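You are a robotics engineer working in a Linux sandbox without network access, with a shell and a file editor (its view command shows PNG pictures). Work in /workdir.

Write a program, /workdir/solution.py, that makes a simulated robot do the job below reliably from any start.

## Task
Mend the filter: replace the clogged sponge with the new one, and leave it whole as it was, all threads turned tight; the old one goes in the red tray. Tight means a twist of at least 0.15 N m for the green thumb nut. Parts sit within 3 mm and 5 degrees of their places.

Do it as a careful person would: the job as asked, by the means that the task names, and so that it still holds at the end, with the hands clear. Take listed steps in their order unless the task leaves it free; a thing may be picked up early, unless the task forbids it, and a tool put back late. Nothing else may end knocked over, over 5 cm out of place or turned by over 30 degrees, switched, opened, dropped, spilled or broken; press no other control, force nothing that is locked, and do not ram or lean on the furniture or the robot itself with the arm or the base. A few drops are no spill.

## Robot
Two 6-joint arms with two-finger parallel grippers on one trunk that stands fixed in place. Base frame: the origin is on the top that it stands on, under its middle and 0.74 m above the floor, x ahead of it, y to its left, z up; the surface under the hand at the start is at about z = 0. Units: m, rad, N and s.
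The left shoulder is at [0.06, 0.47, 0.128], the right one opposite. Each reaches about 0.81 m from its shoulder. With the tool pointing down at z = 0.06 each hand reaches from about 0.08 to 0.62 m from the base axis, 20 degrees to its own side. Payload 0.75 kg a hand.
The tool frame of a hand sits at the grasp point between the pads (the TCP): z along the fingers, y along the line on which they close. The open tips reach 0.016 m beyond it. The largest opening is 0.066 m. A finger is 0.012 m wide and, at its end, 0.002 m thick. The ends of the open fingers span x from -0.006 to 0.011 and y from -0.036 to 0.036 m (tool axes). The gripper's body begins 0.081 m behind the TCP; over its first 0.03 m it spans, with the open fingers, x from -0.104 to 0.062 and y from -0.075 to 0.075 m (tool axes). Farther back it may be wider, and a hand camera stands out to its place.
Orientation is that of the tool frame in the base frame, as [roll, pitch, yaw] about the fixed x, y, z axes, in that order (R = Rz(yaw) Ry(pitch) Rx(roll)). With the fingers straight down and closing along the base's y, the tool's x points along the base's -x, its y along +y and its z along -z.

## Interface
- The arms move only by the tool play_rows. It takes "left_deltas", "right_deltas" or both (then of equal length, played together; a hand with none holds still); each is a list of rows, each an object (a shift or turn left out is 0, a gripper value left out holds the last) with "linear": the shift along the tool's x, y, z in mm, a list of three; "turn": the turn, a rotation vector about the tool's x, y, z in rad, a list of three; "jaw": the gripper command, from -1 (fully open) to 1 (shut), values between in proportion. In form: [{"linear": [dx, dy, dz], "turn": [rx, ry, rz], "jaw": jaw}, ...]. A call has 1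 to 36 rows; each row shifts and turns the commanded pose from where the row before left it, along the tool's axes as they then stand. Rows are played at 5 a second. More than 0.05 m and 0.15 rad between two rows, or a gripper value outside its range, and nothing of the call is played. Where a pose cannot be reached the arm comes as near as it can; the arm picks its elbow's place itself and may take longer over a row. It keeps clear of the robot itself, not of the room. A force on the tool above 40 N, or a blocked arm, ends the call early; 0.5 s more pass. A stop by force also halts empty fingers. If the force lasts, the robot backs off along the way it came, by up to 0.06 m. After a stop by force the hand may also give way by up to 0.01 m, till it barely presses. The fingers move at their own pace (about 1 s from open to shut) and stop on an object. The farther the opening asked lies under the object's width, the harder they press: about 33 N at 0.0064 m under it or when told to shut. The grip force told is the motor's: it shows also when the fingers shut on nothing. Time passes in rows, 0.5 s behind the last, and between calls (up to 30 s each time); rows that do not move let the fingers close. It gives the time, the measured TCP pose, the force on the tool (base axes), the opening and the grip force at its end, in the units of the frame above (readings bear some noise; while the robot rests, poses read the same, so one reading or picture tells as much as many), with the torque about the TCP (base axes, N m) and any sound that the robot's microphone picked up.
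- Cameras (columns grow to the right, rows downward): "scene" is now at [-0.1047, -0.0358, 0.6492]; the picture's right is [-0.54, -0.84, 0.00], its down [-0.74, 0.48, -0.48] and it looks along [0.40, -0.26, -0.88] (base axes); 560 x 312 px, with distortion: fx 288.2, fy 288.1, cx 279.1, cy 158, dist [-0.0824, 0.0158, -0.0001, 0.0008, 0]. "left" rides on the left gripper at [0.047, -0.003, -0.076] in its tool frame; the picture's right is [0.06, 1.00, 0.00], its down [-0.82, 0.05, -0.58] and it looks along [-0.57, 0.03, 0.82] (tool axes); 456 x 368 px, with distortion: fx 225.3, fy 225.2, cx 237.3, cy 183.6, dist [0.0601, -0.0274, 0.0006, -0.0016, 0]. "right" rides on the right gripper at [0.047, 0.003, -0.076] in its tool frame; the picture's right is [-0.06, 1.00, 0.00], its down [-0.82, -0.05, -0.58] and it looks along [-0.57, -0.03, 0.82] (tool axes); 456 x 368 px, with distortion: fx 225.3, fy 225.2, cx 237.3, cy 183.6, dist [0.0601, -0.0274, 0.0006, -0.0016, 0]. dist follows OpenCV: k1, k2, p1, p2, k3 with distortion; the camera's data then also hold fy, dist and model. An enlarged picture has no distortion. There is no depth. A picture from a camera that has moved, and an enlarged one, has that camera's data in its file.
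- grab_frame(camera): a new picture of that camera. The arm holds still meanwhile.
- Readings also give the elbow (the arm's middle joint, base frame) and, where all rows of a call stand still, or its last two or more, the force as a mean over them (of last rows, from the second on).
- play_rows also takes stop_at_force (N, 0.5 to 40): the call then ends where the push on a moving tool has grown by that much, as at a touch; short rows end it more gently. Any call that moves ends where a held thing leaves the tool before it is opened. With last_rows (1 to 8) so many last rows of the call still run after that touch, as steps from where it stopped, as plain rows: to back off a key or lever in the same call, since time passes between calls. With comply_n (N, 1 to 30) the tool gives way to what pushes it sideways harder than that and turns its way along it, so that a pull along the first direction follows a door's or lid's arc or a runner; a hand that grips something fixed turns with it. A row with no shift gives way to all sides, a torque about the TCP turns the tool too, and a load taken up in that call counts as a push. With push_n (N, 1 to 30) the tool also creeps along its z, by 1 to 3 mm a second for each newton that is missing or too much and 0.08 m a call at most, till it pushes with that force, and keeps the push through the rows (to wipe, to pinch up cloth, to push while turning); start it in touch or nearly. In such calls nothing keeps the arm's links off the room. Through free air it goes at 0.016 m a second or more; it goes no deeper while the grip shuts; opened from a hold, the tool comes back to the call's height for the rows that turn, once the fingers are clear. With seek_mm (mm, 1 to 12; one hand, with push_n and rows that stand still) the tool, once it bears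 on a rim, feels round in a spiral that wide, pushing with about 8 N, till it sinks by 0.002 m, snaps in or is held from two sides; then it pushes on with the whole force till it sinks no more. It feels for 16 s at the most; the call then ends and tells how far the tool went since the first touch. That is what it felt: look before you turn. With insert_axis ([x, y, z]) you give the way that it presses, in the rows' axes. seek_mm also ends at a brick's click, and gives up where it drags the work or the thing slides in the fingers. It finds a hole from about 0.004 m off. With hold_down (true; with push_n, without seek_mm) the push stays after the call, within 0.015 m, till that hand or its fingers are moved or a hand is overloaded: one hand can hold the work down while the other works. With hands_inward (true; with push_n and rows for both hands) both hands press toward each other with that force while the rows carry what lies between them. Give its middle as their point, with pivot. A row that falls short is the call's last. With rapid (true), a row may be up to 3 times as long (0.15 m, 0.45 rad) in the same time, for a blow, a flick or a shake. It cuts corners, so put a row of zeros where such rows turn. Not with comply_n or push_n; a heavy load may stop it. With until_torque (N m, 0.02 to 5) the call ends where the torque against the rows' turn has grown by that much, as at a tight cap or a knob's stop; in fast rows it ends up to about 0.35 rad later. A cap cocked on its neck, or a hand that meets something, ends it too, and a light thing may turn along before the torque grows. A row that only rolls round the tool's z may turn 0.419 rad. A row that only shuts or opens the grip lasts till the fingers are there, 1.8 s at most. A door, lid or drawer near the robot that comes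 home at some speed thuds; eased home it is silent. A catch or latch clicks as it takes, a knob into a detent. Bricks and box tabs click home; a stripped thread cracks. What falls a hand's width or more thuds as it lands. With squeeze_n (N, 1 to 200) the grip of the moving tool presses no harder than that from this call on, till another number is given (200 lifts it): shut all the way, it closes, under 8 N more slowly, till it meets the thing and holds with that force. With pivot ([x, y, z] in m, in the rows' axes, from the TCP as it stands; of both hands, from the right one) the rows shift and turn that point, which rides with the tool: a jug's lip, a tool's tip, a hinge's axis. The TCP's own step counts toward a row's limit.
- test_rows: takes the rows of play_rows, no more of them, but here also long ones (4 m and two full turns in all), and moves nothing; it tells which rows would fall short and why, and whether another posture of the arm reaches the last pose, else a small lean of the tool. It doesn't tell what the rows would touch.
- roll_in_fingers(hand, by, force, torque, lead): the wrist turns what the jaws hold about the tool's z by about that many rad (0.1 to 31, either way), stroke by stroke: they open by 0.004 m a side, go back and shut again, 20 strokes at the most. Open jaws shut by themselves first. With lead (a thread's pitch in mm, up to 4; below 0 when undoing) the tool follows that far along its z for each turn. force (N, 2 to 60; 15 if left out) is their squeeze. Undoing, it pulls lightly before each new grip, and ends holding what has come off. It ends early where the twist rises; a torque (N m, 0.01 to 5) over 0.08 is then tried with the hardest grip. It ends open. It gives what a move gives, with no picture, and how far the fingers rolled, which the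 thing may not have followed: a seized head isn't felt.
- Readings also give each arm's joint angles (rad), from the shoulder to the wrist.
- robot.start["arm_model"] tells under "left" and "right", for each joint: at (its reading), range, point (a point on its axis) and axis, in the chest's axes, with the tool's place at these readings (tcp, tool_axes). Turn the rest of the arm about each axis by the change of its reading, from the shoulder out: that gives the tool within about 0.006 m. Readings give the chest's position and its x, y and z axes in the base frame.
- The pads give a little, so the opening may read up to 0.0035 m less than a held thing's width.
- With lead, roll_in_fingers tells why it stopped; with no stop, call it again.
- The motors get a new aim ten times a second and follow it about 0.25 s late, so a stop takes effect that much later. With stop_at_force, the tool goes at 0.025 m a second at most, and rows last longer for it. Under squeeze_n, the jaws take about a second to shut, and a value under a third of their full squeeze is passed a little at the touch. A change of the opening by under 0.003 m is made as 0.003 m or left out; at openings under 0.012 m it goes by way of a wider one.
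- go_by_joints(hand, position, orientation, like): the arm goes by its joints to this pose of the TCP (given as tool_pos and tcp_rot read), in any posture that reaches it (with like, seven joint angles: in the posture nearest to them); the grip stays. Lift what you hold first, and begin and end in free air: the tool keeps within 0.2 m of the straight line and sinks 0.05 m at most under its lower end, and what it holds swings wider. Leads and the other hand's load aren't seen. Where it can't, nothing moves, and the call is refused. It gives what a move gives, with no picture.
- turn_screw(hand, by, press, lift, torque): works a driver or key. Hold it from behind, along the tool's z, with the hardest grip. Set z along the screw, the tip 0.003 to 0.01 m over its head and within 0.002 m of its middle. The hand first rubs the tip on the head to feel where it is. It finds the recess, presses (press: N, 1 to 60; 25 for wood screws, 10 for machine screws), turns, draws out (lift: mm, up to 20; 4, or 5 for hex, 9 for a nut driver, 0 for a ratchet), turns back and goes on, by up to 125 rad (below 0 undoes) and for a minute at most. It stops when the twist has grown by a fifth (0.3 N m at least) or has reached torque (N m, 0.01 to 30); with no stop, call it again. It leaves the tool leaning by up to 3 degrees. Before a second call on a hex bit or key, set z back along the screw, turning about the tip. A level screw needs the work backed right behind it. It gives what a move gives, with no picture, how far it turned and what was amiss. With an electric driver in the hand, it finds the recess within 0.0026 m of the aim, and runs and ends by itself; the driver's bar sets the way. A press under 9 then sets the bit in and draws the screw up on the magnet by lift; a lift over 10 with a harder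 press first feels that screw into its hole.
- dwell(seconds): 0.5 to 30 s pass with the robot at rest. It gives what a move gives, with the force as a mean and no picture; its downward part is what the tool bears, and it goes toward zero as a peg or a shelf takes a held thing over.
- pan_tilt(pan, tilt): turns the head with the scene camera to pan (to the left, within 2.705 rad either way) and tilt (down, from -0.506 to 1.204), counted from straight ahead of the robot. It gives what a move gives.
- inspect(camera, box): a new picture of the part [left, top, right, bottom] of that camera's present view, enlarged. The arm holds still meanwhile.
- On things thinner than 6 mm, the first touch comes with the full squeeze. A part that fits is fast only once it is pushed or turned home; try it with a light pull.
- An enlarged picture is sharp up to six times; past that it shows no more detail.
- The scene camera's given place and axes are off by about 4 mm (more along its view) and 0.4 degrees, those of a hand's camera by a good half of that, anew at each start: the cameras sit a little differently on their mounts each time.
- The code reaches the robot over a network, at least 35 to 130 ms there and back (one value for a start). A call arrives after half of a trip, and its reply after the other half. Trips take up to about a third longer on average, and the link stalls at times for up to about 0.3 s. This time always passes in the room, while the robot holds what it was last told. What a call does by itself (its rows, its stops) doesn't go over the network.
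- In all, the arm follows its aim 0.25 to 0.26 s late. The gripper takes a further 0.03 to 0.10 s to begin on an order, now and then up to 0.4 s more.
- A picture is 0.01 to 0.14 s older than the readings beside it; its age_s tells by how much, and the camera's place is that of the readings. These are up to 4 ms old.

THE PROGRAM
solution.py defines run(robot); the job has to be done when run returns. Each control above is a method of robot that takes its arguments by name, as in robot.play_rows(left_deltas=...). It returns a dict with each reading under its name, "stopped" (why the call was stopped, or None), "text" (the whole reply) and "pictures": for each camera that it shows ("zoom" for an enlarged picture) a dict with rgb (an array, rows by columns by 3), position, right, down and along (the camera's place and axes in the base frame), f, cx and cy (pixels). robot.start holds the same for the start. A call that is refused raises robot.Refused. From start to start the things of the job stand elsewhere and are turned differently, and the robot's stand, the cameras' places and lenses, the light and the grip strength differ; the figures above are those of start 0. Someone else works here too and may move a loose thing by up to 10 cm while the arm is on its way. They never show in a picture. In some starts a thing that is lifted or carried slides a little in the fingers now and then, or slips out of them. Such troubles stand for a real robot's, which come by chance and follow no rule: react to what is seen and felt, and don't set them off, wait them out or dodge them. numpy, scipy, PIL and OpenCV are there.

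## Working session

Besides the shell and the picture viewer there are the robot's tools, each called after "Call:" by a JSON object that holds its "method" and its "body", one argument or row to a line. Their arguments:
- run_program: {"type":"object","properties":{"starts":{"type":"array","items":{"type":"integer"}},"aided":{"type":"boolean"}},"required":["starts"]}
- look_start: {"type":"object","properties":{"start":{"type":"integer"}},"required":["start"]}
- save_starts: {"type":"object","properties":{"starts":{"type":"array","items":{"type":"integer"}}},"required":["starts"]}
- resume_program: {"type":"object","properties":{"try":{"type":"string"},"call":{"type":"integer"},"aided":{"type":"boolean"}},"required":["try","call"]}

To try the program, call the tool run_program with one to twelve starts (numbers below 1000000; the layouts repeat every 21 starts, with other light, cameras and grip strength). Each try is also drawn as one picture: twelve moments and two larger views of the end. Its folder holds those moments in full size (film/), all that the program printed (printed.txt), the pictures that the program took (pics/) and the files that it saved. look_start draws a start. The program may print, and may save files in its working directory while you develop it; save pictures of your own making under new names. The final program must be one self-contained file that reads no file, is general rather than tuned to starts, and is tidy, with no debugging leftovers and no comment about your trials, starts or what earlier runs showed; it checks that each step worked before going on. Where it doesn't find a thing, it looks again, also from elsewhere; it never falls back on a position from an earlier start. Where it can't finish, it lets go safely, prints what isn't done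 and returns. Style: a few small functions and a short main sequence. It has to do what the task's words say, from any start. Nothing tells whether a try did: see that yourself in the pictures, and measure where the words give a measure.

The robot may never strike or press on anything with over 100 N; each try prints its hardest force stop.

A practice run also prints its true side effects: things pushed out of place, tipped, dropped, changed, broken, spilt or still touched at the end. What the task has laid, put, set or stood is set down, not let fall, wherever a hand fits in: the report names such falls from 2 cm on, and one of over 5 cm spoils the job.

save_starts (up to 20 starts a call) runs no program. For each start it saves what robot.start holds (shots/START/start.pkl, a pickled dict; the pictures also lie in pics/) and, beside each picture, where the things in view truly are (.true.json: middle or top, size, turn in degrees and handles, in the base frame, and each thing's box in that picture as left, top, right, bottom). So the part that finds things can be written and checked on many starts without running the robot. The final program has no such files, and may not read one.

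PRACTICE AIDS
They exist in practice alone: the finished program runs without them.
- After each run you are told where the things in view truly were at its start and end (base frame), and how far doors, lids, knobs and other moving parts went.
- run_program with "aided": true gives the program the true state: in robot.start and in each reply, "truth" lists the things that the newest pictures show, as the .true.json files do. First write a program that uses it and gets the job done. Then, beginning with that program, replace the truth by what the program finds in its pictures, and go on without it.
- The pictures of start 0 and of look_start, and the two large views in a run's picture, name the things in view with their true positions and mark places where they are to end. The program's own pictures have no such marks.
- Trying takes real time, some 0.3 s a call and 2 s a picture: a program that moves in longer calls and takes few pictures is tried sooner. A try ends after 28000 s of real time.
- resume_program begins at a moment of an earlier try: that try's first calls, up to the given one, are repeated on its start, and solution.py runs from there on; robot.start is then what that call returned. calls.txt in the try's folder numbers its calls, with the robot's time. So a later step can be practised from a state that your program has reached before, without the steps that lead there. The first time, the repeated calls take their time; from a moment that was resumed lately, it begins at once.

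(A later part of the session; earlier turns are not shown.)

```bash
cd /workdir; ls; ls src dev; wc -l src/*; cat src/a_head.py src/b_vision.py
```

```text
__pycache__
dev
pics
runs
shots
solution.py
src
start0
dev:
c_arm_old.py
e0.py
e1.py
e2.py
e3.py
e4.py
fake.py
hook.py
lib0.py
mk.sh
mont.py
off.py
old
show.py
sub.py
sum.py
t1.py
t10.py
t11.py
t12.py
t13.py
t14.py
t15.py
t16.py
t2.py
t3.py
t4.py
t5.py
t6.py
t7.py
t8.py
t9.py
tr.sh
vis0.py
x0.py
x1.py
x2.py
x3.py
x4.py

src:
a_head.py
b_vision.py
c_scene.py
d_arm.py
e_plan.py
f_bench.py
g_skills.py
h_main.py
   93 src/a_head.py
  279 src/b_vision.py
   81 src/c_scene.py
  194 src/d_arm.py
   79 src/e_plan.py
  212 src/f_bench.py
  288 src/g_skills.py
  140 src/h_main.py
 1366 total
"""Replace the clogged sponge of the filter and put the filter together again."""
import itertools

import cv2
import numpy as np
from scipy.spatial.distance import cdist
from scipy.spatial.transform import Rotation

MM = 0.001
UP = np.array([0.0, 0.0, 1.0])


class Trouble(Exception):
    """A step that could not be finished."""


def needed(thing, complaint):
    if thing is None:
        raise Trouble(complaint)
    return thing


def unit(v):
    return v / np.maximum(np.linalg.norm(v, axis=-1, keepdims=True), 1e-12)


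def turn(vector):
    return cv2.Rodrigues(np.asarray(vector, float))[0]


def turn_of(matrix):
    return Rotation.from_matrix(matrix).as_rotvec()


def swing(a, b):
    """The smallest rotation that takes direction a to direction b."""
    axis = np.cross(a, b)
    if np.linalg.norm(axis) < 1e-9:
        axis = 1e-9 * unit(np.cross(a, [0.3, 1, 0.1]))
    return turn(unit(axis) * np.arctan2(np.linalg.norm(axis), a @ b))


def angle(a, b):
    return np.degrees(np.arccos(np.clip(a @ b, -1, 1)))


# ---------------------------------------------------------------- shapes

def tint(*rgb):
    """A colour as a direction in log RGB, where a camera's cast and exposure cancel across an edge."""
    return unit(np.log(rgb) - np.log(rgb).mean())


PALE, DARK = np.zeros(3), -unit(np.ones(3))
GREEN, ORANGE, BROWN, BLUE = tint(30, 130, 85), tint(220, 120, 20), tint(110, 75, 35), tint(40, 130, 220)


def drums(*rows):
    """Coaxial cylinders given as (radius, bottom, top, tint) in mm."""
    return [(radius * MM, low * MM, high * MM, colour) for radius, low, high, colour in rows]


def basket(colour):
    return drums((28, 0, 26, colour), (25, 26, 26.05, DARK), (11, 26, 26.1, colour), (9, 26, 26.15, DARK))


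def ring(radius, height, hole, colour):
    return drums((radius, 0, height, colour), (hole, height, height + 0.1, DARK))


class Part:
    """A part of the filter: how high it sits, how high and with what leans of the hand it is pinched, and how wide it is there (mm, degrees)."""

    def __init__(self, name, shape, seat, pinch, leans, width):
        self.name, self.shape, self.leans = name, shape, leans
        self.seat, self.pinch, self.width = seat * MM, pinch * MM, width * MM
        self.height = max(high for _, _, high, _ in shape)

    def raised(self, by):
        return [(radius, low + by, high + by, colour) for radius, low, high, colour in self.shape]


OLD = Part("clogged sponge", ring(28, 35, 9, BROWN), 46, 13, (45, 55, 15), 56)
NEW = Part("new sponge", ring(28, 35, 9, BLUE), 46, 22, (45, 55, 15), 56)
WHITE = Part("white basket", basket(PALE), 81, 15, (15, 30, 45), 56)
CARBON = Part("orange basket", basket(ORANGE), 107, 15, (15, 30, 45), 56)
COVER = Part("cover", ring(29, 10, 9, DARK), 133, 8, (15, 30), 58)
NUT = Part("thumb nut", ring(17, 14, 7.1, GREEN), 143, 9, (0, 15), 35)
PIPE = Part("outlet pipe", drums((11, 0, 12, PALE), (9, 16, 50, PALE), (6, 50, 50.1, DARK)), 161, 24, (15, 30), 18)
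SPONGES = OLD, NEW
STAND = drums((54, 0, 7, DARK), (28, 20, 46, GREEN), (7.9, 46, 143, GREEN), (6.8, 143, 160, GREEN), (6.3, 160, 170.5, GREEN), (4.4, 172, 172.1, DARK))
GRAVEL_TOP, THREAD_TOP, ROD_TOP = 46 * MM, 153 * MM, 172 * MM


# ---------------------------------------------------------------- seeing

class View:
    """A picture with its camera, whose given place is corrected by a rotation and a shift."""

    def __init__(self, picture, rotation=np.eye(3), shift=0.0):
        self.rgb = picture["rgb"].astype(np.float32)
        self.size = np.array(self.rgb.shape[1::-1])
        self.eye = rotation @ picture["position"] + shift
        self.axes = np.array([picture["right"], picture["down"], picture["along"]]) @ rotation.T
        self.f = picture["f"]
        self.lens = np.array([[self.f, 0, picture["cx"]], [0, picture.get("fy", self.f), picture["cy"]], [0, 0, 1]])
        self.dist = np.array(picture.get("dist", np.zeros(5)), float)
        self.blurs = {}

    def blurred(self, width):
        width = round(width, 1)
        if width not in self.blurs:
            self.blurs[width] = cv2.GaussianBlur(self.rgb, (0, 0), width)
        return self.blurs[width]

    def project(self, points):
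        local = (np.atleast_2d(points) - self.eye) @ self.axes.T
        x, y = (local[:, :2] / np.maximum(local[:, 2:], MM)).T
        k1, k2, p1, p2, k3 = self.dist
        r2 = np.minimum(x * x + y * y, 2.5)
        gain = 1 + k1 * r2 + k2 * r2 ** 2 + k3 * r2 ** 3
        bent = [x * gain + 2 * p1 * x * y + p2 * (r2 + 2 * x * x), y * gain + p1 * (r2 + 2 * y * y) + 2 * p2 * x * y]
        return np.column_stack(bent + [np.ones(len(x))]) @ self.lens[:2].T

    def rays(self, pixels):
        flat = cv2.undistortPoints(np.array(pixels, float).reshape(-1, 1, 2), self.lens, self.dist)[:, 0]
        return unit(np.column_stack([flat, np.ones(len(flat))]) @ self.axes)

    def on_level(self, pixels, height):
        rays = self.rays(pixels)
        return self.eye + rays * (height - self.eye[2]) / np.minimum(rays[:, 2:], -0.01)

    def across(self, points, tangents):
        """Pixels of points on an edge, and the edge's normals in the picture."""
        pixels = self.project(points)
        along = unit(self.project(points + 1e-4 * tangents) - pixels)
        return pixels, along[:, ::-1] * [1, -1]

    def shows(self, points):
        pixels = self.project(points)
        ahead = (points - self.eye) @ self.axes[2] > 0.01
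        return ahead & (pixels > 3).all(1) & (pixels < self.size - 4).all(1)


class Body:
    """A round thing: its drums, the middle of its bottom, its axis, how a grip has squashed it, and the phase of its lobes if it has any."""

    def __init__(self, shape, foot, axis=UP, squash=np.eye(3), lobes=None):
        self.shape, self.foot, self.axis = shape, np.array(foot, float), np.array(axis, float)
        self.squash, self.lobes, self.score = squash, lobes, 0.0

    def at(self, height):
        return self.foot + height * self.axis

    def middle(self):
        return self.at(np.mean([(low + high) / 2 for _, low, high, _ in self.shape]))

    def frame(self):
        return self.squash @ swing(UP, self.axis)

    def moved(self, shift, rotation=np.eye(3), about=None):
        about = self.middle() if about is None else about
        foot = about + shift + rotation @ (self.foot - about)
        return Body(self.shape, foot, rotation @ self.axis, rotation @ self.squash @ rotation.T, self.lobes)

    def skin(self, margin=0.0):
        """Points all over the body's flanks."""
        rings = np.array([(radius + margin, z) for radius, low, high, _ in self.shape
                          for z in np.linspace(high + margin, low - margin, int(1.9 + (high - low) * 60))])
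        a = np.linspace(0, 2 * np.pi, 16, endpoint=False)
        points = np.stack(np.broadcast_arrays(rings[:, :1] * np.cos(a), rings[:, :1] * np.sin(a), rings[:, 1:]), -1)
        return points.reshape(-1, 3) @ self.frame().T + self.foot

    def hit(self, eye, rays):
        """Distance to the body along each ray, and the tint met there."""
        inward = np.linalg.inv(self.frame())
        start, rays = inward @ (eye - self.foot), rays @ inward.T
        nearest, tints = np.full(len(rays), np.inf), np.zeros((len(rays), 3))
        a, b = (rays[:, :2] ** 2).sum(1) + 1e-12, rays[:, :2] @ start[:2]
        for radius, low, high, colour in self.shape:
            square = b * b - a * (start[:2] @ start[:2] - radius ** 2)
            root = np.sqrt(np.maximum(square, 0))
            caps = np.array([low - start[2], high - start[2]])[:, None] / (rays[:, 2] + 1e-12)
            enter, leave = np.maximum((-b - root) / a, caps.min(0)), np.minimum((-b + root) / a, caps.max(0))
            met = (square > 0) & (enter <= leave) & (enter > 0) & (enter < nearest)
            nearest[met], tints[met] = enter[met], colour
        return nearest, tints

    def hides(self, eye, points):
        return self.hit(eye, unit(points - eye))[0] < np.linalg.norm(points - eye, axis=1)

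    def rim(self, a):
        """Points at these angles on a rim of radius 1, and the tangents there."""
        around, along = np.column_stack([np.cos(a), np.sin(a), 0 * a]), np.column_stack([-np.sin(a), np.cos(a), 0 * a])
        wave = 0j if self.lobes is None else 0.06 * np.exp(1j * (8 * a[:, None] - self.lobes))
        return around * (1 + wave.real), along - 8 * wave.imag * around

    def outline(self, view):
        """Points on the rims and flanks that the body does not hide itself, their normals and colour steps."""
        frame = self.frame()
        eye = np.linalg.solve(frame, view.eye - self.foot)
        points, tangents = [], []
        for radius, low, high, _ in self.shape:
            around, along = self.rim(np.linspace(0, 2 * np.pi, int(16 + radius * 2000), endpoint=False))
            for z in [low, high] if high - low > MM else [high]:
                points.append(radius * around + z * UP)
                tangents.append(along)
            z = np.arange(low + MM, high - 0.9 * MM, 2 * MM)
            spread = np.arccos(min(1, radius / (np.hypot(*eye[:2]) + 1e-9)))
            for flank in self.rim(np.arctan2(eye[1], eye[0]) + np.array([-spread, spread]))[0]:
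                points.append(radius * flank + z[:, None] * UP)
                tangents.append(np.tile(UP, (len(z), 1)))
        points = np.vstack(points) @ frame.T + self.foot
        pixels, normals = view.across(points, np.vstack(tangents) @ frame.T)
        distance = np.linalg.norm(points - view.eye, axis=1)
        aside = normals * (0.7 * MM * view.f / distance)[:, None]
        (far_a, tint_a), (far_b, tint_b) = [self.hit(view.eye, view.rays(pixels + k * aside)) for k in (1, -1)]
        seen = np.maximum(far_a, far_b) > distance - 3 * MM
        return points[seen], normals[seen], unit(tint_a - tint_b)[seen]


class Fingers:
    """The two fingers of a hand, to calibrate its camera and to know what they hide."""
    EDGES = [((-1.6, 0, 14), (-11.8, 0, -45), 30), ((5, 0, 15.7), (0, 0, 15.7), 12), ((10.5, 41.8, -25), (7.2, 10.4, 12), 25)]

    def __init__(self, foot, axes, opening):
        self.foot, self.axes, self.opening, self.axis, self.shape = foot, axes, opening, axes[:, 2], None

    def middle(self):
        return self.foot

    def moved(self, shift, rotation=np.eye(3)):
        return Fingers(self.foot + shift, rotation @ self.axes, self.opening)

    def hides(self, eye, points):
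        line = eye + (points - eye)[:, None] * np.linspace(0.02, 0.99, 90)[:, None]
        x, y, z = np.moveaxis((line - self.foot) @ self.axes, -1, 0)
        back, out = 0.017 - z, np.abs(y) - self.opening / 2
        return ((back > 0) & (out > -MM) & (out < 0.009 + 0.85 * back) & (np.abs(x - 0.002) < 0.005 + 0.17 * back)).any(1)

    def outline(self, view):
        points = np.vstack([np.linspace(a, b, n) for a, b, n in self.EDGES]) * MM + [0, self.opening / 2, 0]
        tangents = np.vstack([np.tile(np.subtract(b, a), (n, 1)) for a, b, n in self.EDGES])
        points = np.vstack([points, points * [1, -1, 1]]) @ self.axes.T + self.foot
        tangents = unit(np.vstack([tangents, tangents * [-1, 1, -1]])) @ self.axes.T
        return points, view.across(points, tangents)[1], np.tile(DARK, (len(points), 1))


def visible_outline(view, body, screens):
    points, normals, steps = body.outline(view)
    seen = view.shows(points)
    for screen in screens:
        seen &= ~screen.hides(view.eye, points)
    return points[seen], normals[seen], steps[seen]


def pick(image, pixels):
    pixels = pixels.astype(np.float32)
    return cv2.remap(image, pixels[..., 0], pixels[..., 1], cv2.INTER_LINEAR, borderMode=cv2.BORDER_REPLICATE)


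def edge_match(one_side, other_side, steps):
    """From 0 to 1, how much the colours across an edge differ in the expected way."""
    change = np.log((one_side + 12) / (other_side + 12))
    expected = np.maximum((change * steps[:, None]).sum(-1), 0)
    size = np.where(steps.any(1)[:, None], expected, 0.6 * np.linalg.norm(change, axis=-1))
    return size / (size + 0.15)


def pixels_per_mm(view, body):
    return view.f * MM / max(0.03, (body.middle() - view.eye) @ view.axes[2])


def agreement(view, body, screens, shifts, blur=0.7):
    """For each small shift of the body, how well its outline then meets the picture's edges."""
    points, normals, steps = [x[::2] for x in visible_outline(view, body, screens)]
    if len(points) < 8:
        return np.zeros(len(shifts))
    scale, pixels = pixels_per_mm(view, body), view.project(points)
    image = view.blurred(max(0.6, blur * scale))
    slopes = np.stack([view.project(points + MM * way) - pixels for way in np.eye(3)], 1) / MM
    pixels, aside = pixels[:, None] + shifts @ slopes, normals[:, None] * max(1.2, 1.7 * blur * scale)
    return edge_match(pick(image, pixels + aside), pick(image, pixels - aside), steps).mean(0)


def best_of(view, bodies, screens, blur):
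    return max(bodies, key=lambda body: agreement(view, body, screens, np.zeros((1, 3)), blur)[0])


def square(reach, step):
    side = np.arange(-reach, reach + 1e-6, step)
    return np.stack(np.meshgrid(side, side), -1).reshape(-1, 2)


def sweep(view, body, screens, reach, height):
    """The body at the place within reach where its outline meets the picture's edges best."""
    sight = unit(body.middle() - view.eye)
    across = square(reach, max(MM, reach / 20)) @ swing(UP, sight)[:, :2].T
    shifts = np.vstack([across + depth * sight for depth in np.linspace(-1, 1, 5) * reach])
    unlikely = (shifts ** 2 / np.array([reach, reach, max(height, reach / 3)]) ** 2).sum(1)
    return body.moved(shifts[np.argmax(agreement(view, body, screens, shifts) * (1 - 0.1 * unlikely) - 1e-6 * unlikely)])


def nearest_edges(view, pixels, normals, steps, window, scale):
    """Offset in mm to the best edge along each normal, and how good that edge is."""
    image = view.blurred(max(0.6, 0.15 * window * scale))
    offsets = np.linspace(-1, 1, 31) * max(2, window * scale)
    line = pixels[:, None] + offsets[:, None] * normals[:, None]
    aside = normals[:, None] * max(0.7, 0.25 * window * scale)
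    a, b = pick(image, line + aside), pick(image, line - aside)
    contrast = np.linalg.norm(a - b, axis=-1)
    before, here, after = contrast[:, :-2], contrast[:, 1:-1], contrast[:, 2:]
    worth = (edge_match(a, b, steps) * (1 - 0.4 * (offsets / offsets[-1]) ** 2))[:, 1:-1] * (here >= before) * (here > after)
    peaks = offsets[1:-1] + (offsets[1] - offsets[0]) * 0.5 * (before - after) / np.minimum(before - 2 * here + after, -1e-6)
    best = np.arange(len(pixels)), worth.argmax(1)
    return np.clip(peaks[best], offsets[0], offsets[-1]) / scale, worth[best]


def fit(view, guess, screens=(), reach=0.008, height=None, lean=3.0):
    """The body moved onto the picture's edges; its score is the share of its outline that was found.

    The guess may be off by `reach`, in height by `height` and in lean by `lean` degrees.
    """
    height = height or reach
    body = sweep(view, guess, screens, reach, height)
    prior = np.diag(1 / np.r_[reach, reach, height, np.radians([lean, lean])] ** 2)
    for window in (3, 2.5, 2, 1.5, 1.2, 1, 1):
        if guess.shape is NUT.shape and 2 <= window < 3:
            body = best_of(view, [Body(body.shape, body.foot, body.axis, lobes=phase) for phase in np.arange(20) * np.pi / 10], screens, 0.4)
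        points, normals, steps = visible_outline(view, body, screens)
        if len(points) < 15:
            body.score = 0.0
            return body
        scale, pixels, sides = pixels_per_mm(view, body), view.project(points), swing(UP, body.axis)[:, :2]
        offsets, worth = nearest_edges(view, pixels, normals, steps, window, scale)
        motions = list(np.eye(3)) + [np.cross(side, points - body.middle()) for side in sides.T]
        slopes = np.column_stack([((view.project(points + 1e-5 * m) - pixels) * normals).sum(1) for m in motions]) / (1e-5 * scale)
        back = np.r_[guess.middle() - body.middle(), np.cross(body.axis, guess.axis) @ sides]
        change = np.zeros(5)
        for _ in range(5):
            weights = 4 * worth / (1 + ((offsets - slopes @ change) / (0.25 * window)) ** 2)
            change = np.linalg.solve(slopes.T @ (slopes * weights[:, None]) + prior, slopes.T @ (weights * offsets) + prior @ back)
        body = body.moved(change[:3], turn(sides @ change[3:]))
    body.score = np.mean((np.abs(offsets - slopes @ change) < max(0.5, 0.7 / scale)) & (worth > 0.2))
    return body


def best_fit(view, guesses, screens, **options):
    """The best of the fits from several guesses; a very good one ends the search."""
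    fits = []
    for guess in guesses:
        fits.append(fit(view, guess, screens, **options))
        if fits[-1].score > 0.65:
            break
    return max(fits, key=lambda body: body.score)


def untinted(shape):
    """The shape for a background of unknown colour."""
    return [(radius, low, high, PALE) for radius, low, high, _ in shape]


def tilted(body, degrees):
    """The body as it is, then tilted to all sides."""
    return [body.moved(0, turn([*np.radians(tilt), 0])) for tilt in sorted(square(degrees, degrees), key=np.linalg.norm)]


def frame_around(view, points):
    """The box of the picture that holds the points."""
    pixels = view.project(points)
    low = np.clip(pixels.min(0), 0, view.size - 50)
    return [*low.tolist(), *np.clip(pixels.max(0), low + 50, view.size).tolist()]
```

```bash
cd /workdir; cat src/c_scene.py src/d_arm.py
```

```text
# ---------------------------------------------------------------- the table from above

CELL = 0.0025
TABLE = np.stack(np.meshgrid(np.arange(-0.1, 0.6, CELL), np.arange(-0.7, 0.7, CELL), indexing="ij"), -1)
TRAY_SIZE, TRAY_FLOOR = np.array([0.12, 0.15]), 0.004


def plan(view, height=0.0):
    """The picture laid onto the table's cells, as log colours relative to the table's own; zero where it shows none."""
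    points = np.dstack([TABLE, np.full(TABLE.shape[:2], height)]).reshape(-1, 3)
    colours = np.log(pick(view.blurred(0.7), view.project(points).reshape(TABLE.shape)) + 12)
    shown = view.shows(points).reshape(TABLE.shape[:2])
    middle = shown & (np.linalg.norm(TABLE - [0.22, 0], axis=2) < 0.28)
    return (colours - np.median(colours[middle], 0)) * shown[..., None]


def bare_spots(view):
    """Places where the picture shows nothing but table all around."""
    colours = plan(view)
    relief = np.linalg.norm(colours - cv2.blur(colours, (7, 7)), axis=2)
    bare = colours.any(2) & (np.linalg.norm(colours, axis=2) < 0.6) & (cv2.blur(relief, (7, 7)) < 0.07)
    wide = cv2.distanceTransform(np.pad(bare, 1).astype(np.uint8), cv2.DIST_L2, 5)[1:-1, 1:-1] * CELL > 0.04
    spots = TABLE[::6, ::6][wide[::6, ::6]]
    return np.column_stack([spots, np.zeros(len(spots))])


def balls(points, radius=0.0):
    return np.column_stack([points, np.full(len(points), radius)])


def frame_of_balls(middle, yaw, xs, ys, z, radius):
    """Balls along the sides of a level rectangle that is turned about the upright."""
    corners = np.array([(xs[0], ys[0], z), (xs[0], ys[1], z), (xs[1], ys[1], z), (xs[1], ys[0], z)])
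    sides = [np.linspace(a, b, int(np.linalg.norm(a - b) / 0.025) + 1, endpoint=False) for a, b in zip(corners, np.roll(corners, 1, 0))]
    return balls(np.vstack(sides) @ turn([0, 0, yaw]).T + np.r_[middle[:2], 0], radius)


def find_leaflet(view):
    """Balls that cover the standing leaflet, found by its long bright lower edge with print behind it; None if not seen."""
    light, best = plan(view).mean(2), (0.03, None, None)
    for yaw in range(-60, 61, 2):
        warp = cv2.getRotationMatrix2D((light.shape[1] / 2, light.shape[0] / 2), yaw, 1) + [[0, 0, 50], [0, 0, 200]]
        image = cv2.warpAffine(light, warp, (light.shape[1] + 100, light.shape[0] + 400))
        edge = cv2.blur(np.clip((np.roll(image, -2, 0) - np.roll(image, 2, 0)) / 0.06, -1, 1), (168, 1))
        inked = cv2.blur((np.abs(image - cv2.blur(image, (15, 15))) > 0.12).astype(np.float32), (152, 30))
        score = edge * np.clip(np.roll(inked, -22, 0) - np.roll(inked, 17, 0), 0, 1)
        row, column = np.unravel_index(score.argmax(), score.shape)
        if score.max() > best[0]:
            best = score.max(), TABLE[0, 0] + CELL * (cv2.invertAffineTransform(warp) @ [column, row, 1])[::-1], -np.radians(yaw)
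    if best[1] is None:
        return None
    return np.vstack([frame_of_balls(*best[1:], (0.35 * z + 0.008, 0.19 - 0.25 * z), (-0.215, 0.215), z, 0.015) for z in np.arange(0.01, 0.27, 0.028)])


def find_tray(view):
    """The middle and yaw of the red tray, or None if it is not seen whole."""
    redness, yellowness = np.moveaxis(-np.diff(plan(view, 0.022)), -1, 0)
    red = (redness > 0.6) & (yellowness < 0.55 * redness)
    outlines = cv2.findContours(cv2.morphologyEx(red.astype(np.uint8), cv2.MORPH_OPEN, np.ones((3, 3))), cv2.RETR_EXTERNAL, cv2.CHAIN_APPROX_NONE)[0]
    pieces = [outline for outline in outlines if cv2.contourArea(outline) * CELL ** 2 > 0.001]
    if not pieces:
        return None
    corners = TABLE[0, 0] + CELL * cv2.boxPoints(cv2.minAreaRect(np.vstack(pieces)))[:, ::-1]
    short, long = sorted(np.diff(corners[:3], axis=0), key=np.linalg.norm)
    if np.abs(np.linalg.norm([short, long], axis=1) - TRAY_SIZE).max() > 0.02:
        return None
    return np.r_[corners.mean(0), TRAY_FLOOR], np.arctan2(short[1], short[0])


def likely_places(view, body, screens, taken):
    """The body at the places on the table where it matches the picture best, with how well; none is near a taken point."""
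    shifts, found = np.pad(square(0.04, 0.004), ((0, 0), (0, 1))), []
    for x, y in TABLE[22::33, 22::33].reshape(-1, 2):
        tried = body.moved(np.array([x, y, 0]) - body.middle() * [1, 1, 0])
        if view.shows(tried.middle()[None])[0]:
            scores = agreement(view, tried, screens, shifts, blur=1.5)
            scores[cdist(tried.middle()[:2] + shifts[:, :2], taken[:, :2]).min(1) < 0.012] = 0
            found.append((scores.max(), tried.moved(shifts[scores.argmax()])))
    return found


# ---------------------------------------------------------------- an arm

WIDEST = 0.066
HINGES = np.eye(3)[[2, 1, 1, 2, 1, 2]]
LINKS = np.array([[0, 0, 0], [0.06, 0, 0.3], [0, 0, 0], [0, 0, 0.3], [0, 0, 0], [0, 0, 0.2]])
STIFFNESS = np.array([43, 265, 227, 10, 37, 10])  # N m a radian
LOWEST, HIGHEST = np.array([[-2.6, -1.6, 0.45, -2.8, 0.3, -2.8], [2.6, 1.15, 2.9, 2.8, 2.12, 2.8]])
# Balls (x, y, z, radius in mm) that cover the gripper with its camera, and one finger from its inner face outward.
HAND = np.array([(44, 9, -92, 23), (44, -9, -92, 23), (40, 0, -120, 25), (0, 0, -104, 24), (0, 32, -104, 25), (0, -32, -104, 25),
                 (0, 58, -102, 23), (0, -58, -102, 23), (-42, 0, -120, 24), (-88, 0, -112, 32), (0, 0, -150, 42)])
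FINGER = np.array([(2, 4, 10, 6), (2, 11, -3, 10), (2, 18, -21, 14), (0, 25, -45, 17), (0, 25, -70, 19)])


class Arm:
    """One arm. It moves in spite of its joints' friction and learns by sight how far their readings are off."""

    def __init__(self, robot, side):
        self.robot, self.side = robot, side
        self.shoulder = np.add(robot.start["arm_model"][side]["point"][1], robot.start["chest position"])
        self.offsets, self.anchor = np.zeros(6), np.zeros(2)
        self.doubt = np.diag(np.r_[np.radians([0.8, 0.8, 0.8, 2, 2, 2]), 0, 0] ** 2)
        self.snapped = False
        self.read(robot.start)
        self.aim = self.resting_aim()
        self.part = self.load = None
        self.calibrated = self.surveyed = False
        self.first_picture, self.first_pose = robot.start["pictures"][side], self.told
        self.mount_error = np.zeros(3)

    def chain(self, q):
        """The tool's place and axes, and each joint's place and axis."""
        pos, axes, pivots, hinges = self.shoulder, np.eye(3), [], []
        for amount, hinge, link in zip(q, HINGES, LINKS):
            pivots.append(pos)
            hinges.append(axes @ hinge)
            axes = axes @ turn(hinge * amount)
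            pos = pos + axes @ link
        return pos, axes, np.array(pivots), np.array(hinges)

    def joints_for(self, pos, axes):
        """Joint angles for a tool pose, with the elbow up and the wrist bent down."""
        wrist = pos - axes @ LINKS[5] - self.shoulder
        span, upper, fore = np.linalg.norm([wrist, LINKS[1], LINKS[3]], axis=1)
        heading, dip = np.arctan2(wrist[1], wrist[0]), np.arccos(wrist[2] / span)
        above, below = [np.arccos(np.clip((span ** 2 + a * a - b * b) / (2 * span * a), -1, 1)) for a, b in ((upper, fore), (fore, upper))]
        rest = turn([0, -dip - below, 0]) @ turn([0, 0, -heading]) @ axes
        crank = np.arctan2(LINKS[1, 0], LINKS[1, 2])
        return np.array([heading, dip - above - crank, above + below + crank,
                         np.arctan2(rest[1, 2], rest[0, 2]), np.arccos(np.clip(rest[2, 2], -1, 1)), np.arctan2(rest[2, 1], -rest[2, 0])])

    def reaches(self, q):
        return ((q > LOWEST) & (q < HIGHEST)).all()

    def balls(self, q, load=None):
        """Balls that cover the arm and a load in its hand."""
        pos, axes, pivots, _ = self.chain(q)
        finger = FINGER * MM + [0, WIDEST / 2, 0, 0]
        local = np.vstack([HAND * MM, finger, finger * [1, -1, 1, 1]] + ([balls(load.skin())] if load else []))
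        links = np.vstack([np.linspace(pivots[1], pivots[2], 6)[2:-1], np.linspace(pivots[2], pivots[4], 8)])
        return np.vstack([np.column_stack([local[:, :3] @ axes.T + pos, local[:, 3]]), balls(links, 0.045)])

    def friction(self, q):
        """How far each joint trails its command while it moves, and how far gravity pulls it."""
        out = np.linalg.norm((self.chain(q)[2][4] - self.shoulder)[:2])
        return np.array([3.3, 4 + 33 * out, 7.3, 3.5, 4.8, 3.3]) * MM, np.array([0, 62 * out, -30 * out, 0, 20 * out, 0]) * MM

    def resting_aim(self):
        return self.chain(self.q - self.offsets - self.friction(self.q)[1])[:2]

    def read(self, reply):
        name, self.reply = self.side + "_", reply
        self.snapped |= "snap" in reply["text"]
        self.told = np.array(reply[name + "tool_pos"]), Rotation.from_euler("xyz", reply[name + "tcp_rot"]).as_matrix()
        self.opening, self.squeeze = reply[name + "gripper_width"], reply[name + "grip_force"]
        self.bearing, self.twist = reply[name + "ft_force"][2], reply[name + "torque"][2]
        self.q = self.joints_for(*self.told) + self.offsets
        self.pos, self.axes = self.chain(self.q)[:2]
        return reply

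    def play(self, rows, **options):
        """Play rows. Tells whether all were played."""
        stopped = self.read(self.robot.play_rows(**{self.side + "_deltas": rows}, **options))["stopped"]
        if stopped:
            self.aim = self.told if "measured" in stopped else self.resting_aim()
        return not stopped

    def follow(self, poses, **options):
        """Command these poses, one a row. A sponge that only springs in the fingers is no reason to stop."""
        while poses:
            rows, done = [], 36
            for pos, axes in poses[:done]:
                shift, rotation = (pos - self.aim[0]) @ self.aim[1], turn_of(self.aim[1].T @ axes)
                share = 1 / max(1, np.linalg.norm(shift) / 0.048, np.linalg.norm(rotation) / 0.145)
                rows.append({"linear": (share * shift / MM).tolist(), "turn": (share * rotation).tolist()})
                self.aim = self.aim[0] + self.aim[1] @ (share * shift), self.aim[1] @ turn(share * rotation)
            if not self.play(rows, **options):
                if self.part not in SPONGES or "left the tool" not in self.reply["stopped"]:
                    raise Trouble(f"the {self.side} arm was {self.reply['stopped']}")
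                done = max(1, np.argmin([np.linalg.norm(np.r_[pos - self.aim[0], turn_of(axes.T @ self.aim[1]) / 3]) for pos, axes in poses[:done]]))
            poses = poses[done:]

    def travel(self, path, free=True, **options):
        """Go along joint angles, each joint's command leading it by its friction. In free air the lead is taken back at the end."""
        commands, ways = [], np.zeros(6)
        for before, q in zip(path, path[1:]):
            ways = np.where(np.abs(q - before) > MM / len(path), np.sign(q - before), ways)
            trail, pull = self.friction(q)
            commands.append(q - self.offsets - pull + ways * trail)
        commands += [commands[-1], commands[-1] - ways * trail] if free else []
        self.follow([self.chain(q)[:2] for q in commands], **options)
        if free:
            pos, axes = self.chain(path[-1] - self.offsets)[:2]
            self.aim = self.aim[0] + 0.6 * np.clip(self.told[0] - pos, -0.01, 0.01), turn(0.6 * turn_of(self.told[1] @ axes.T)) @ self.aim[1]

    def move(self, pos, axes=None, step=0.012, **options):
        """Go straight to a pose nearby."""
        rotation = np.zeros(3) if axes is None else turn_of(self.axes.T @ axes)
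        count = int(1 + max(np.linalg.norm(pos - self.pos) / step, np.linalg.norm(rotation) / 0.06))
        shares = np.linspace(0, 1, count + 1)
        self.travel([self.joints_for(self.pos + share * (pos - self.pos), self.axes @ turn(share * rotation)) for share in shares], **options)

    def settle(self, pos, axes, within=MM):
        """Go to a pose nearby and correct until the readings agree with it."""
        for _ in range(5):
            if np.linalg.norm(self.pos - pos) > within:
                self.move(pos, axes, step=0.008)
        if np.linalg.norm(self.pos - pos) > 4 * MM:
            raise Trouble(f"the {self.side} hand did not get to its place")

    def pull(self, force, line):
        """Strain the joints so that the tool pulls upward with that much more force, keeping to the upright line through a pose."""
        pivots, hinges = self.chain(self.q)[2:]
        strayed = self.q - self.joints_for(np.r_[line[0][:2], self.pos[2]], line[1])
        start, torques = self.joints_for(*self.aim), force * np.cross(hinges, self.pos - pivots)[:, 2]
        self.follow([self.chain(q)[:2] for q in between(self, [start, start + torques / STIFFNESS - 0.7 * strayed])[1:]])

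    def bear(self, force, line=None):
        """Bear down with about this force on what the tool holds."""
        line = line or (self.pos, self.axes)
        for _ in range(10):
            if abs(self.bearing - force) > 2.5:
                self.pull(np.clip(self.bearing - force, -8, 12), line)

    def roll(self, by, pace=0.41, **options):
        """Turn the wrist alone. Tells whether it went all the way."""
        count = int(abs(by) / pace) + 1
        self.aim = self.aim[0], self.aim[1] @ turn([0, 0, by])
        rows = [{"turn": [0, 0, by / count]}] * count
        return all(self.play(rows[first:first + 36], **options) for first in range(0, count, 36))

    def grip(self, squeeze):
        self.play([{"jaw": 1}], squeeze_n=squeeze)

    def open(self, width=WIDEST):
        self.play([{"jaw": 1 - 2 * width / WIDEST}])

    def carried(self):
        """The load, in the base frame."""
        return self.load.moved(self.pos, self.axes, about=np.zeros(3))

    def fingers(self):
        return Fingers(self.pos, self.axes, self.opening)

    def view(self, picture, taken_at):
        """A picture that was taken at a pose as it was read, with the camera where it truly is now."""
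        rotation = self.axes @ taken_at[1].T
        return View(picture, rotation, self.pos - rotation @ taken_at[0] + self.axes @ self.mount_error)

    def look(self, *bodies, margin=0.012):
        """A picture from the hand, enlarged on the bodies if any are given."""
        if not bodies:
            return self.view(self.robot.grab_frame(camera=self.side)["pictures"][self.side], self.told)
        box = frame_around(self.view(self.first_picture, self.first_pose), np.vstack([body.skin(margin) for body in bodies]))
        return self.view(self.robot.inspect(camera=self.side, box=box)["pictures"]["zoom"], self.told)

    def calibrate(self):
        """Find how the camera truly sits from where the open fingers appear."""
        seen = fit(self.look(), self.fingers(), reach=0.008, lean=0.1)
        if seen.score > 0.6:
            self.mount_error, self.calibrated = (self.pos - seen.foot) @ self.axes, True

    def learn(self, stand):
        """Correct the joint offsets, and the anchor where the stand is taken to be, from a sight of it upright on the table."""
        pivots, hinges = self.chain(self.q)[2:]
        middle, height = stand.middle(), (stand.middle() - stand.foot) @ stand.axis
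        slopes = np.block([[np.cross(hinges, middle - pivots).T, -np.eye(3, 2)], [np.cross(hinges, stand.axis).T[:2], np.zeros((2, 2))]])
        miss = np.r_[np.r_[self.anchor, height] - middle, -stand.axis[:2]]
        self.doubt[:6, :6] += np.eye(6) * 0.001 ** 2
        gain = self.doubt @ slopes.T @ np.linalg.inv(slopes @ self.doubt @ slopes.T + np.diag([MM] * 3 + [0.008] * 2) ** 2)
        self.doubt -= gain @ slopes @ self.doubt
        self.offsets, self.anchor = np.split(np.r_[self.offsets, self.anchor] + gain @ miss, [6])
        self.read(self.reply)
```

```bash
cd /workdir; cat src/e_plan.py src/f_bench.py
```

```text
# ---------------------------------------------------------------- planning

DOWNWARD = np.diag([-1.0, 1, -1])
PAD = np.array([2.5, 0, 10]) * MM  # the middle of the fingertips, in the tool's axes
HEADINGS = np.radians(np.arange(0, 360, 10))


def held(point, height, lean, shape=()):
    """A thing in the tool's axes with this height of it at the point; it is upright when the fingers lean so far from straight down."""
    axis = -np.array([np.sin(np.radians(lean)), 0, np.cos(np.radians(lean))])
    return Body(shape, point - height * axis, axis)


def pose_for(hold, foot, heading, up=UP):
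    """The tool's place and axes at which a thing so held stands upright on this foot, the fingers leaning toward the heading."""
    axes = swing(UP, up) @ turn([0, 0, heading]) @ swing(DOWNWARD @ hold.axis, UP) @ DOWNWARD
    return foot - axes @ hold.foot, axes


def room(arm, q, obstacles, load=None):
    """How far each of the arm's balls keeps from the obstacles (first row) and from the table (second row)."""
    own = arm.balls(q, load)
    return np.array([(cdist(own[:, :3], obstacles[:, :3]) - obstacles[:, 3]).min(1), own[:, 2] + 0.01]) - own[:, 3]


def strain(q):
    return abs(q[3]) + 0.5 * abs(q[5]) + 3 * max(0, 0.7 - q[4]) + 3 * max(0, 0.8 - q[2])


def best_way(arm, holds, feet, obstacles, back=0.0):
    """The first hold with which the arm reaches all these feet with room to spare, also when drawn back, and its best heading; or None."""
    for least, hold in itertools.product((0.014, 0.006), holds):
        merits = {}
        for heading in HEADINGS:
            poses = [pose_for(hold, foot, heading) for foot in feet]
            joints = [arm.joints_for(pos - far * axes[:, 2], axes) for pos, axes in poses for far in {0.0, back}]
            if all(map(arm.reaches, joints)) and np.ptp(joints, axis=0).max() < 1.2:
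                aside, below = np.min([room(arm, q, obstacles) for q in joints], axis=(0, 2))
                if below > 0 and aside > least:
                    merits[heading] = min(aside, 0.03) / (1 + 0.3 * max(map(strain, joints)))
        if merits:
            return hold, max(merits, key=merits.get)
    return None


def between(arm, corners):
    """Joint angles from corner to corner, in steps that fit a row."""
    path = [corners[0]]
    for a, b in zip(corners, corners[1:]):
        poses = [arm.chain(q)[:2] for q in np.linspace(a, b, 7)]
        longest = max(max(np.linalg.norm(p - r) / 0.022, np.linalg.norm(turn_of(s.T @ t)) / 0.08) for (p, s), (r, t) in zip(poses, poses[1:]))
        path += list(np.linspace(a, b, int(6 * longest) + 2)[1:])
    return path


def detours(arm, goal):
    """Ways to a goal to try in turn: straight, over the top, then by chance corners."""
    yield [arm.q, goal]
    ends = [arm.chain(q)[:2] for q in (arm.q, goal)]
    for height in np.arange(0.1, 0.42, 0.04):
        yield [arm.q] + [arm.joints_for(np.r_[pos[:2], max(pos[2], height)], axes) for pos, axes in ends] + [goal]
    dice = np.random.default_rng(0)
    for spread in np.linspace(0.1, 0.6, 300):
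        yield [arm.q] + [q + spread * dice.normal([0, -0.5, 0, 0, 0, 0], [1, 1, 1, 0.3, 0.5, 0.3]) for q in (arm.q, goal)] + [goal]


def free_path(arm, goal, obstacles):
    """Joint angles that lead to the goal clear of the obstacles, or None."""
    at_ends = np.minimum(*[room(arm, q, obstacles, arm.load) for q in (arm.q, goal)])
    for margin in (0.035, 0.015):
        needed = np.minimum(margin, at_ends - 0.2 * np.abs(at_ends) - 2 * MM)
        for corners in detours(arm, goal):
            if all(map(arm.reaches, corners[1:-1])):
                path = between(arm, corners)
                if all((room(arm, q, obstacles, arm.load) > needed).all() for q in path):
                    return path
    return None


# ---------------------------------------------------------------- the bench

SEEN = 0.45  # a fit with a lower score has not found its thing
MAST = np.vstack([balls(np.linspace([0, 0, 0.02], [-0.17, 0, 0.6], 25), 0.035), frame_of_balls([0, 0], 0, (-0.03, 0.03), (-0.03, 0.03), 0, 0.015)])
ARM_BASE = np.vstack([balls(Body(drums((100, 0, 25, DARK), (55, 25, 130, DARK)), [0, 0, 0]).skin()),
                      balls(np.linspace([-0.08, 0, 0.02], [-0.17, 0, 0.02], 5), 0.045)])


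class Head:
    """The camera on the head."""

    def __init__(self, robot):
        self.robot, self.whole = robot, None

    def look(self, *bodies, margin=0.012):
        """A picture, enlarged on the bodies if any are given."""
        if not bodies:
            self.whole = View(self.robot.grab_frame(camera="scene")["pictures"]["scene"])
            return self.whole
        box = frame_around(self.whole, np.vstack([body.skin(margin) for body in bodies]))
        return View(self.robot.inspect(camera="scene", box=box)["pictures"]["zoom"])


class Bench:
    """The robot's head and arms, the working arm first, and what they have seen on the table."""

    def __init__(self, robot):
        self.robot, self.head = robot, Head(robot)
        self.arms = [Arm(robot, "right"), Arm(robot, "left")]
        self.fixed = np.vstack([MAST] + [ARM_BASE + np.r_[arm.shoulder[:2], 0, 0] for arm in self.arms])
        self.place = self.tray = self.spots = None
        self.stacked = {part: part.seat for part in (OLD, WHITE, CARBON, COVER, NUT, PIPE)}
        self.loose = {}

    def shape(self, parts):
        return STAND + [drum for part in parts for drum in part.raised(self.stacked[part])]

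    def filter(self):
        return Body(self.shape(self.stacked), self.place)

    def foot_of(self, part):
        return self.place + self.stacked[part] * UP if part in self.stacked else self.loose[part].foot

    def furniture(self, but=None, bare_rod=False):
        """Balls that cover all that is on the table, but for one loose part or for the parts on the rod."""
        bodies = [body for part, body in self.loose.items() if part is not but]
        if self.place is not None:
            bodies.append(Body(STAND, self.place) if bare_rod else self.filter())
        rim = [frame_of_balls(*self.tray, *np.outer(TRAY_SIZE, [-0.48, 0.48]), 0.022, 0.008)] if self.tray else []
        return np.vstack([self.fixed] + rim + [balls(body.skin()) for body in bodies])

    def obstacles(self, arm, but=None, bare_rod=False):
        return np.vstack([self.furniture(but, bare_rod)] + [other.balls(other.q, other.load) for other in self.arms if other is not arm])

    def screens(self):
        return [arm.fingers() for arm in self.arms] + [arm.carried() for arm in self.arms if arm.load]

    def go(self, arm, pos, axes):
        """Take the arm to a pose by a way that is clear."""
        arm.travel(needed(free_path(arm, arm.joints_for(pos, axes), self.obstacles(arm)), f"the {arm.side} arm has no free way"))

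    def rest(self, *arms):
        """Take the arms out of the way."""
        for arm in arms:
            pos = arm.shoulder + [0.2, 0, 0.25]
            if np.linalg.norm(arm.pos - pos) > 0.03:
                self.go(arm, pos, DOWNWARD)


# ---------------------------------------------------------------- finding things

IN_VIEW = np.array([-0.078, 0, 0.104])  # a point in the middle of a hand camera's view, in the tool's axes


def cameras(bench):
    """Cameras that look at the table, from one place after another."""
    bench.rest(*bench.arms)
    for pan, tilt in ((-0.3, 1.1), (0.4, 1.1), (-0.9, 1.0)):
        bench.robot.pan_tilt(pan=pan, tilt=tilt)
        yield bench.head
    for arm in bench.arms:
        side = np.sign(arm.shoulder[1])
        for pos, heading in (([0.3, 0.25 * side, 0.34], -2.3 * side), ([0.15, 0.25 * side, 0.34], -0.9 * side)):
            bench.go(arm, np.array(pos), turn([0, 0, heading]) @ DOWNWARD)
            yield arm
        bench.rest(arm)


def seek(bench, name, finder):
    """What the finder sees with the first camera that shows it."""
    for camera in cameras(bench):
        found = finder(camera)
        if found is not None:
            return found
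    raise Trouble(f"the {name} is nowhere to be seen")


def search(bench, camera, shape):
    """A body of this shape standing where the camera shows one on the table, or None."""
    screens = bench.screens() + ([] if bench.place is None else [bench.filter()])
    places = likely_places(camera.look(), Body(shape, [0, 0, 0]), screens, bench.furniture())
    for _, guess in sorted(places, key=lambda place: -place[0])[:3]:
        found = fit(camera.look(guess, margin=0.025), guess, screens, reach=0.012, height=0.004, lean=0.5)
        if found.score > SEEN:
            return Body(shape, found.middle() * [1, 1, 0])
    return None


def find_filter(bench):
    bench.place = None
    bench.place = seek(bench, "filter", lambda camera: search(bench, camera, bench.shape(bench.stacked))).foot
    bench.spots = bare_spots(bench.head.whole)


def find_part(bench, part):
    """Find a part anew, be it on the rod or on the table."""
    def on_rod_or_table(camera):
        stand = bench.filter()
        if part.seat <= max([GRAVEL_TOP] + [height + other.height for other, height in bench.stacked.items()]) + 5 * MM:
            camera.look()
            height = height_on_rod(camera.look(stand, margin=0.03), stand, part, bench.screens(), np.arange(part.seat, ROD_TOP, 3 * MM))
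            if height is not None:
                return Body(part.shape, stand.at(height))
        return search(bench, camera, part.shape) or search(bench, camera, untinted(part.shape))

    body = seek(bench, part.name, on_rod_or_table)
    if body.foot[2] > 0:
        bench.stacked[part] = body.foot[2]
    else:
        bench.loose[part] = Body(part.shape, body.foot)


def height_on_rod(view, stand, part, screens, heights):
    """How high the part sits straight on the rod, near one of these heights; None if it is not seen so."""
    screens = screens + [stand]
    guess = best_of(view, [Body(part.shape, stand.at(height), stand.axis) for height in heights], screens, 1.0)
    seen = fit(view, guess, screens, reach=0.003, lean=1.5)
    if seen.score < SEEN or angle(seen.axis, stand.axis) > 5:
        return None
    return np.linalg.lstsq(np.column_stack([stand.axis, view.eye - seen.middle()]), seen.foot - stand.foot, rcond=None)[0][0]


def see_filter(bench, view):
    """The stand as the picture shows it. The discs lie loosely on the rod, so they only help to find it."""
    whole = fit(view, bench.filter(), bench.screens(), reach=0.008, height=0.002, lean=1)
    if whole.score < SEEN:
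        raise Trouble("the filter is not seen where it stood")
    discs = [Body(part.shape, whole.at(height), whole.axis) for part, height in bench.stacked.items() if part not in (NUT, PIPE)]
    core = Body(bench.shape([part for part in bench.stacked if part is PIPE]), whole.foot, whole.axis)
    nut = [Body(NUT.shape, whole.at(bench.stacked[NUT]), whole.axis)] if NUT in bench.stacked else []
    stand = fit(view, core, bench.screens() + discs + nut, reach=0.002, lean=0.5)
    bench.place = stand.at(0.1) * [1, 1, 0]
    return stand


def see_part(bench, arm, part):
    """The part, on the rod or on the table, as the hand's camera shows it."""
    if part in bench.stacked:
        stand = see_filter(bench, arm.look(bench.filter()))
        return Body(part.shape, stand.at(bench.stacked[part]), stand.axis)
    guess = bench.loose[part]
    guesses = [guess] + [Body(untinted(part.shape), guess.foot)] * (part is OLD)
    seen = best_fit(arm.look(guess, margin=0.022), guesses, bench.screens() + [bench.filter()], reach=0.014, height=0.003, lean=1)
    if seen.score < SEEN:
        raise Trouble(f"the {part.name} is not seen where it stood")
    bench.loose[part] = Body(part.shape, np.r_[seen.foot[:2], guess.foot[2]])
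    return Body(part.shape, seen.foot)


def see_load(arm, view):
    """Find how the part lies in the fingers now. Tells whether it was seen there."""
    load = arm.carried()
    seen = best_fit(view, [load.moved(slid * load.axis) for slid in (0, -0.008, 0.008, -0.016)], [arm.fingers()], reach=0.007, lean=4)
    if seen.score > SEEN:
        arm.load = seen.moved(-arm.pos, arm.axes.T, about=arm.pos)
    return seen.score > SEEN


def see_seat(bench, arm, part):
    """Measure how high the topmost part sits. Gives the stand."""
    view = arm.look(bench.filter())
    stand = see_filter(bench, view)
    below = Body(bench.shape([other for other in bench.stacked if other is not part]), stand.foot, stand.axis)
    height = height_on_rod(view, below, part, bench.screens(), bench.stacked[part] + np.arange(-3, 7, 1.5) * MM)
    bench.stacked[part] = needed(height, f"the {part.name} is not seen straight on the rod")
    return stand


def survey(bench, arm):
    """Look at the filter from places far apart, to learn how the arm's readings and its camera are off."""
    obstacles = bench.obstacles(arm)
    poses = [pose_for(held(IN_VIEW, 0.1, lean), bench.place, heading) for lean in (5, 25, 45, 62) for heading in HEADINGS]
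    stations = [q for q in (arm.joints_for(*pose) for pose in poses) if arm.reaches(q) and room(arm, q, obstacles).min() > 0.03]
    stations = sorted(stations, key=strain)[:max(12, len(stations) * 2 // 3)]
    arm.anchor = bench.place[:2]
    arm.doubt[6:, 6:] += np.eye(2) * (MM if bench.arms[0].surveyed else 4 * MM) ** 2
    visited, sights = [], 0
    while stations and len(visited) < min(5, sights + 2):
        visited.append(stations.pop(cdist(stations, visited).min(1).argmax() if visited else 0))
        bench.go(arm, *arm.chain(visited[-1])[:2])
        if not arm.calibrated:
            arm.calibrate()
        guess, reach = Body(bench.shape(bench.stacked), np.r_[arm.anchor, 0]), 0.025 if sights < 2 else 0.015
        seen = best_fit(arm.look(guess, margin=reach), tilted(guess, 3.5), bench.screens(), reach=reach, lean=5)
        if seen.score > SEEN + 0.1:
            arm.learn(seen)
            sights += 1
    if sights < 2 or not arm.calibrated:
        raise Trouble(f"the {arm.side} hand gets no good sight of the filter")
    bench.place, arm.surveyed = np.r_[arm.anchor, 0], True
```

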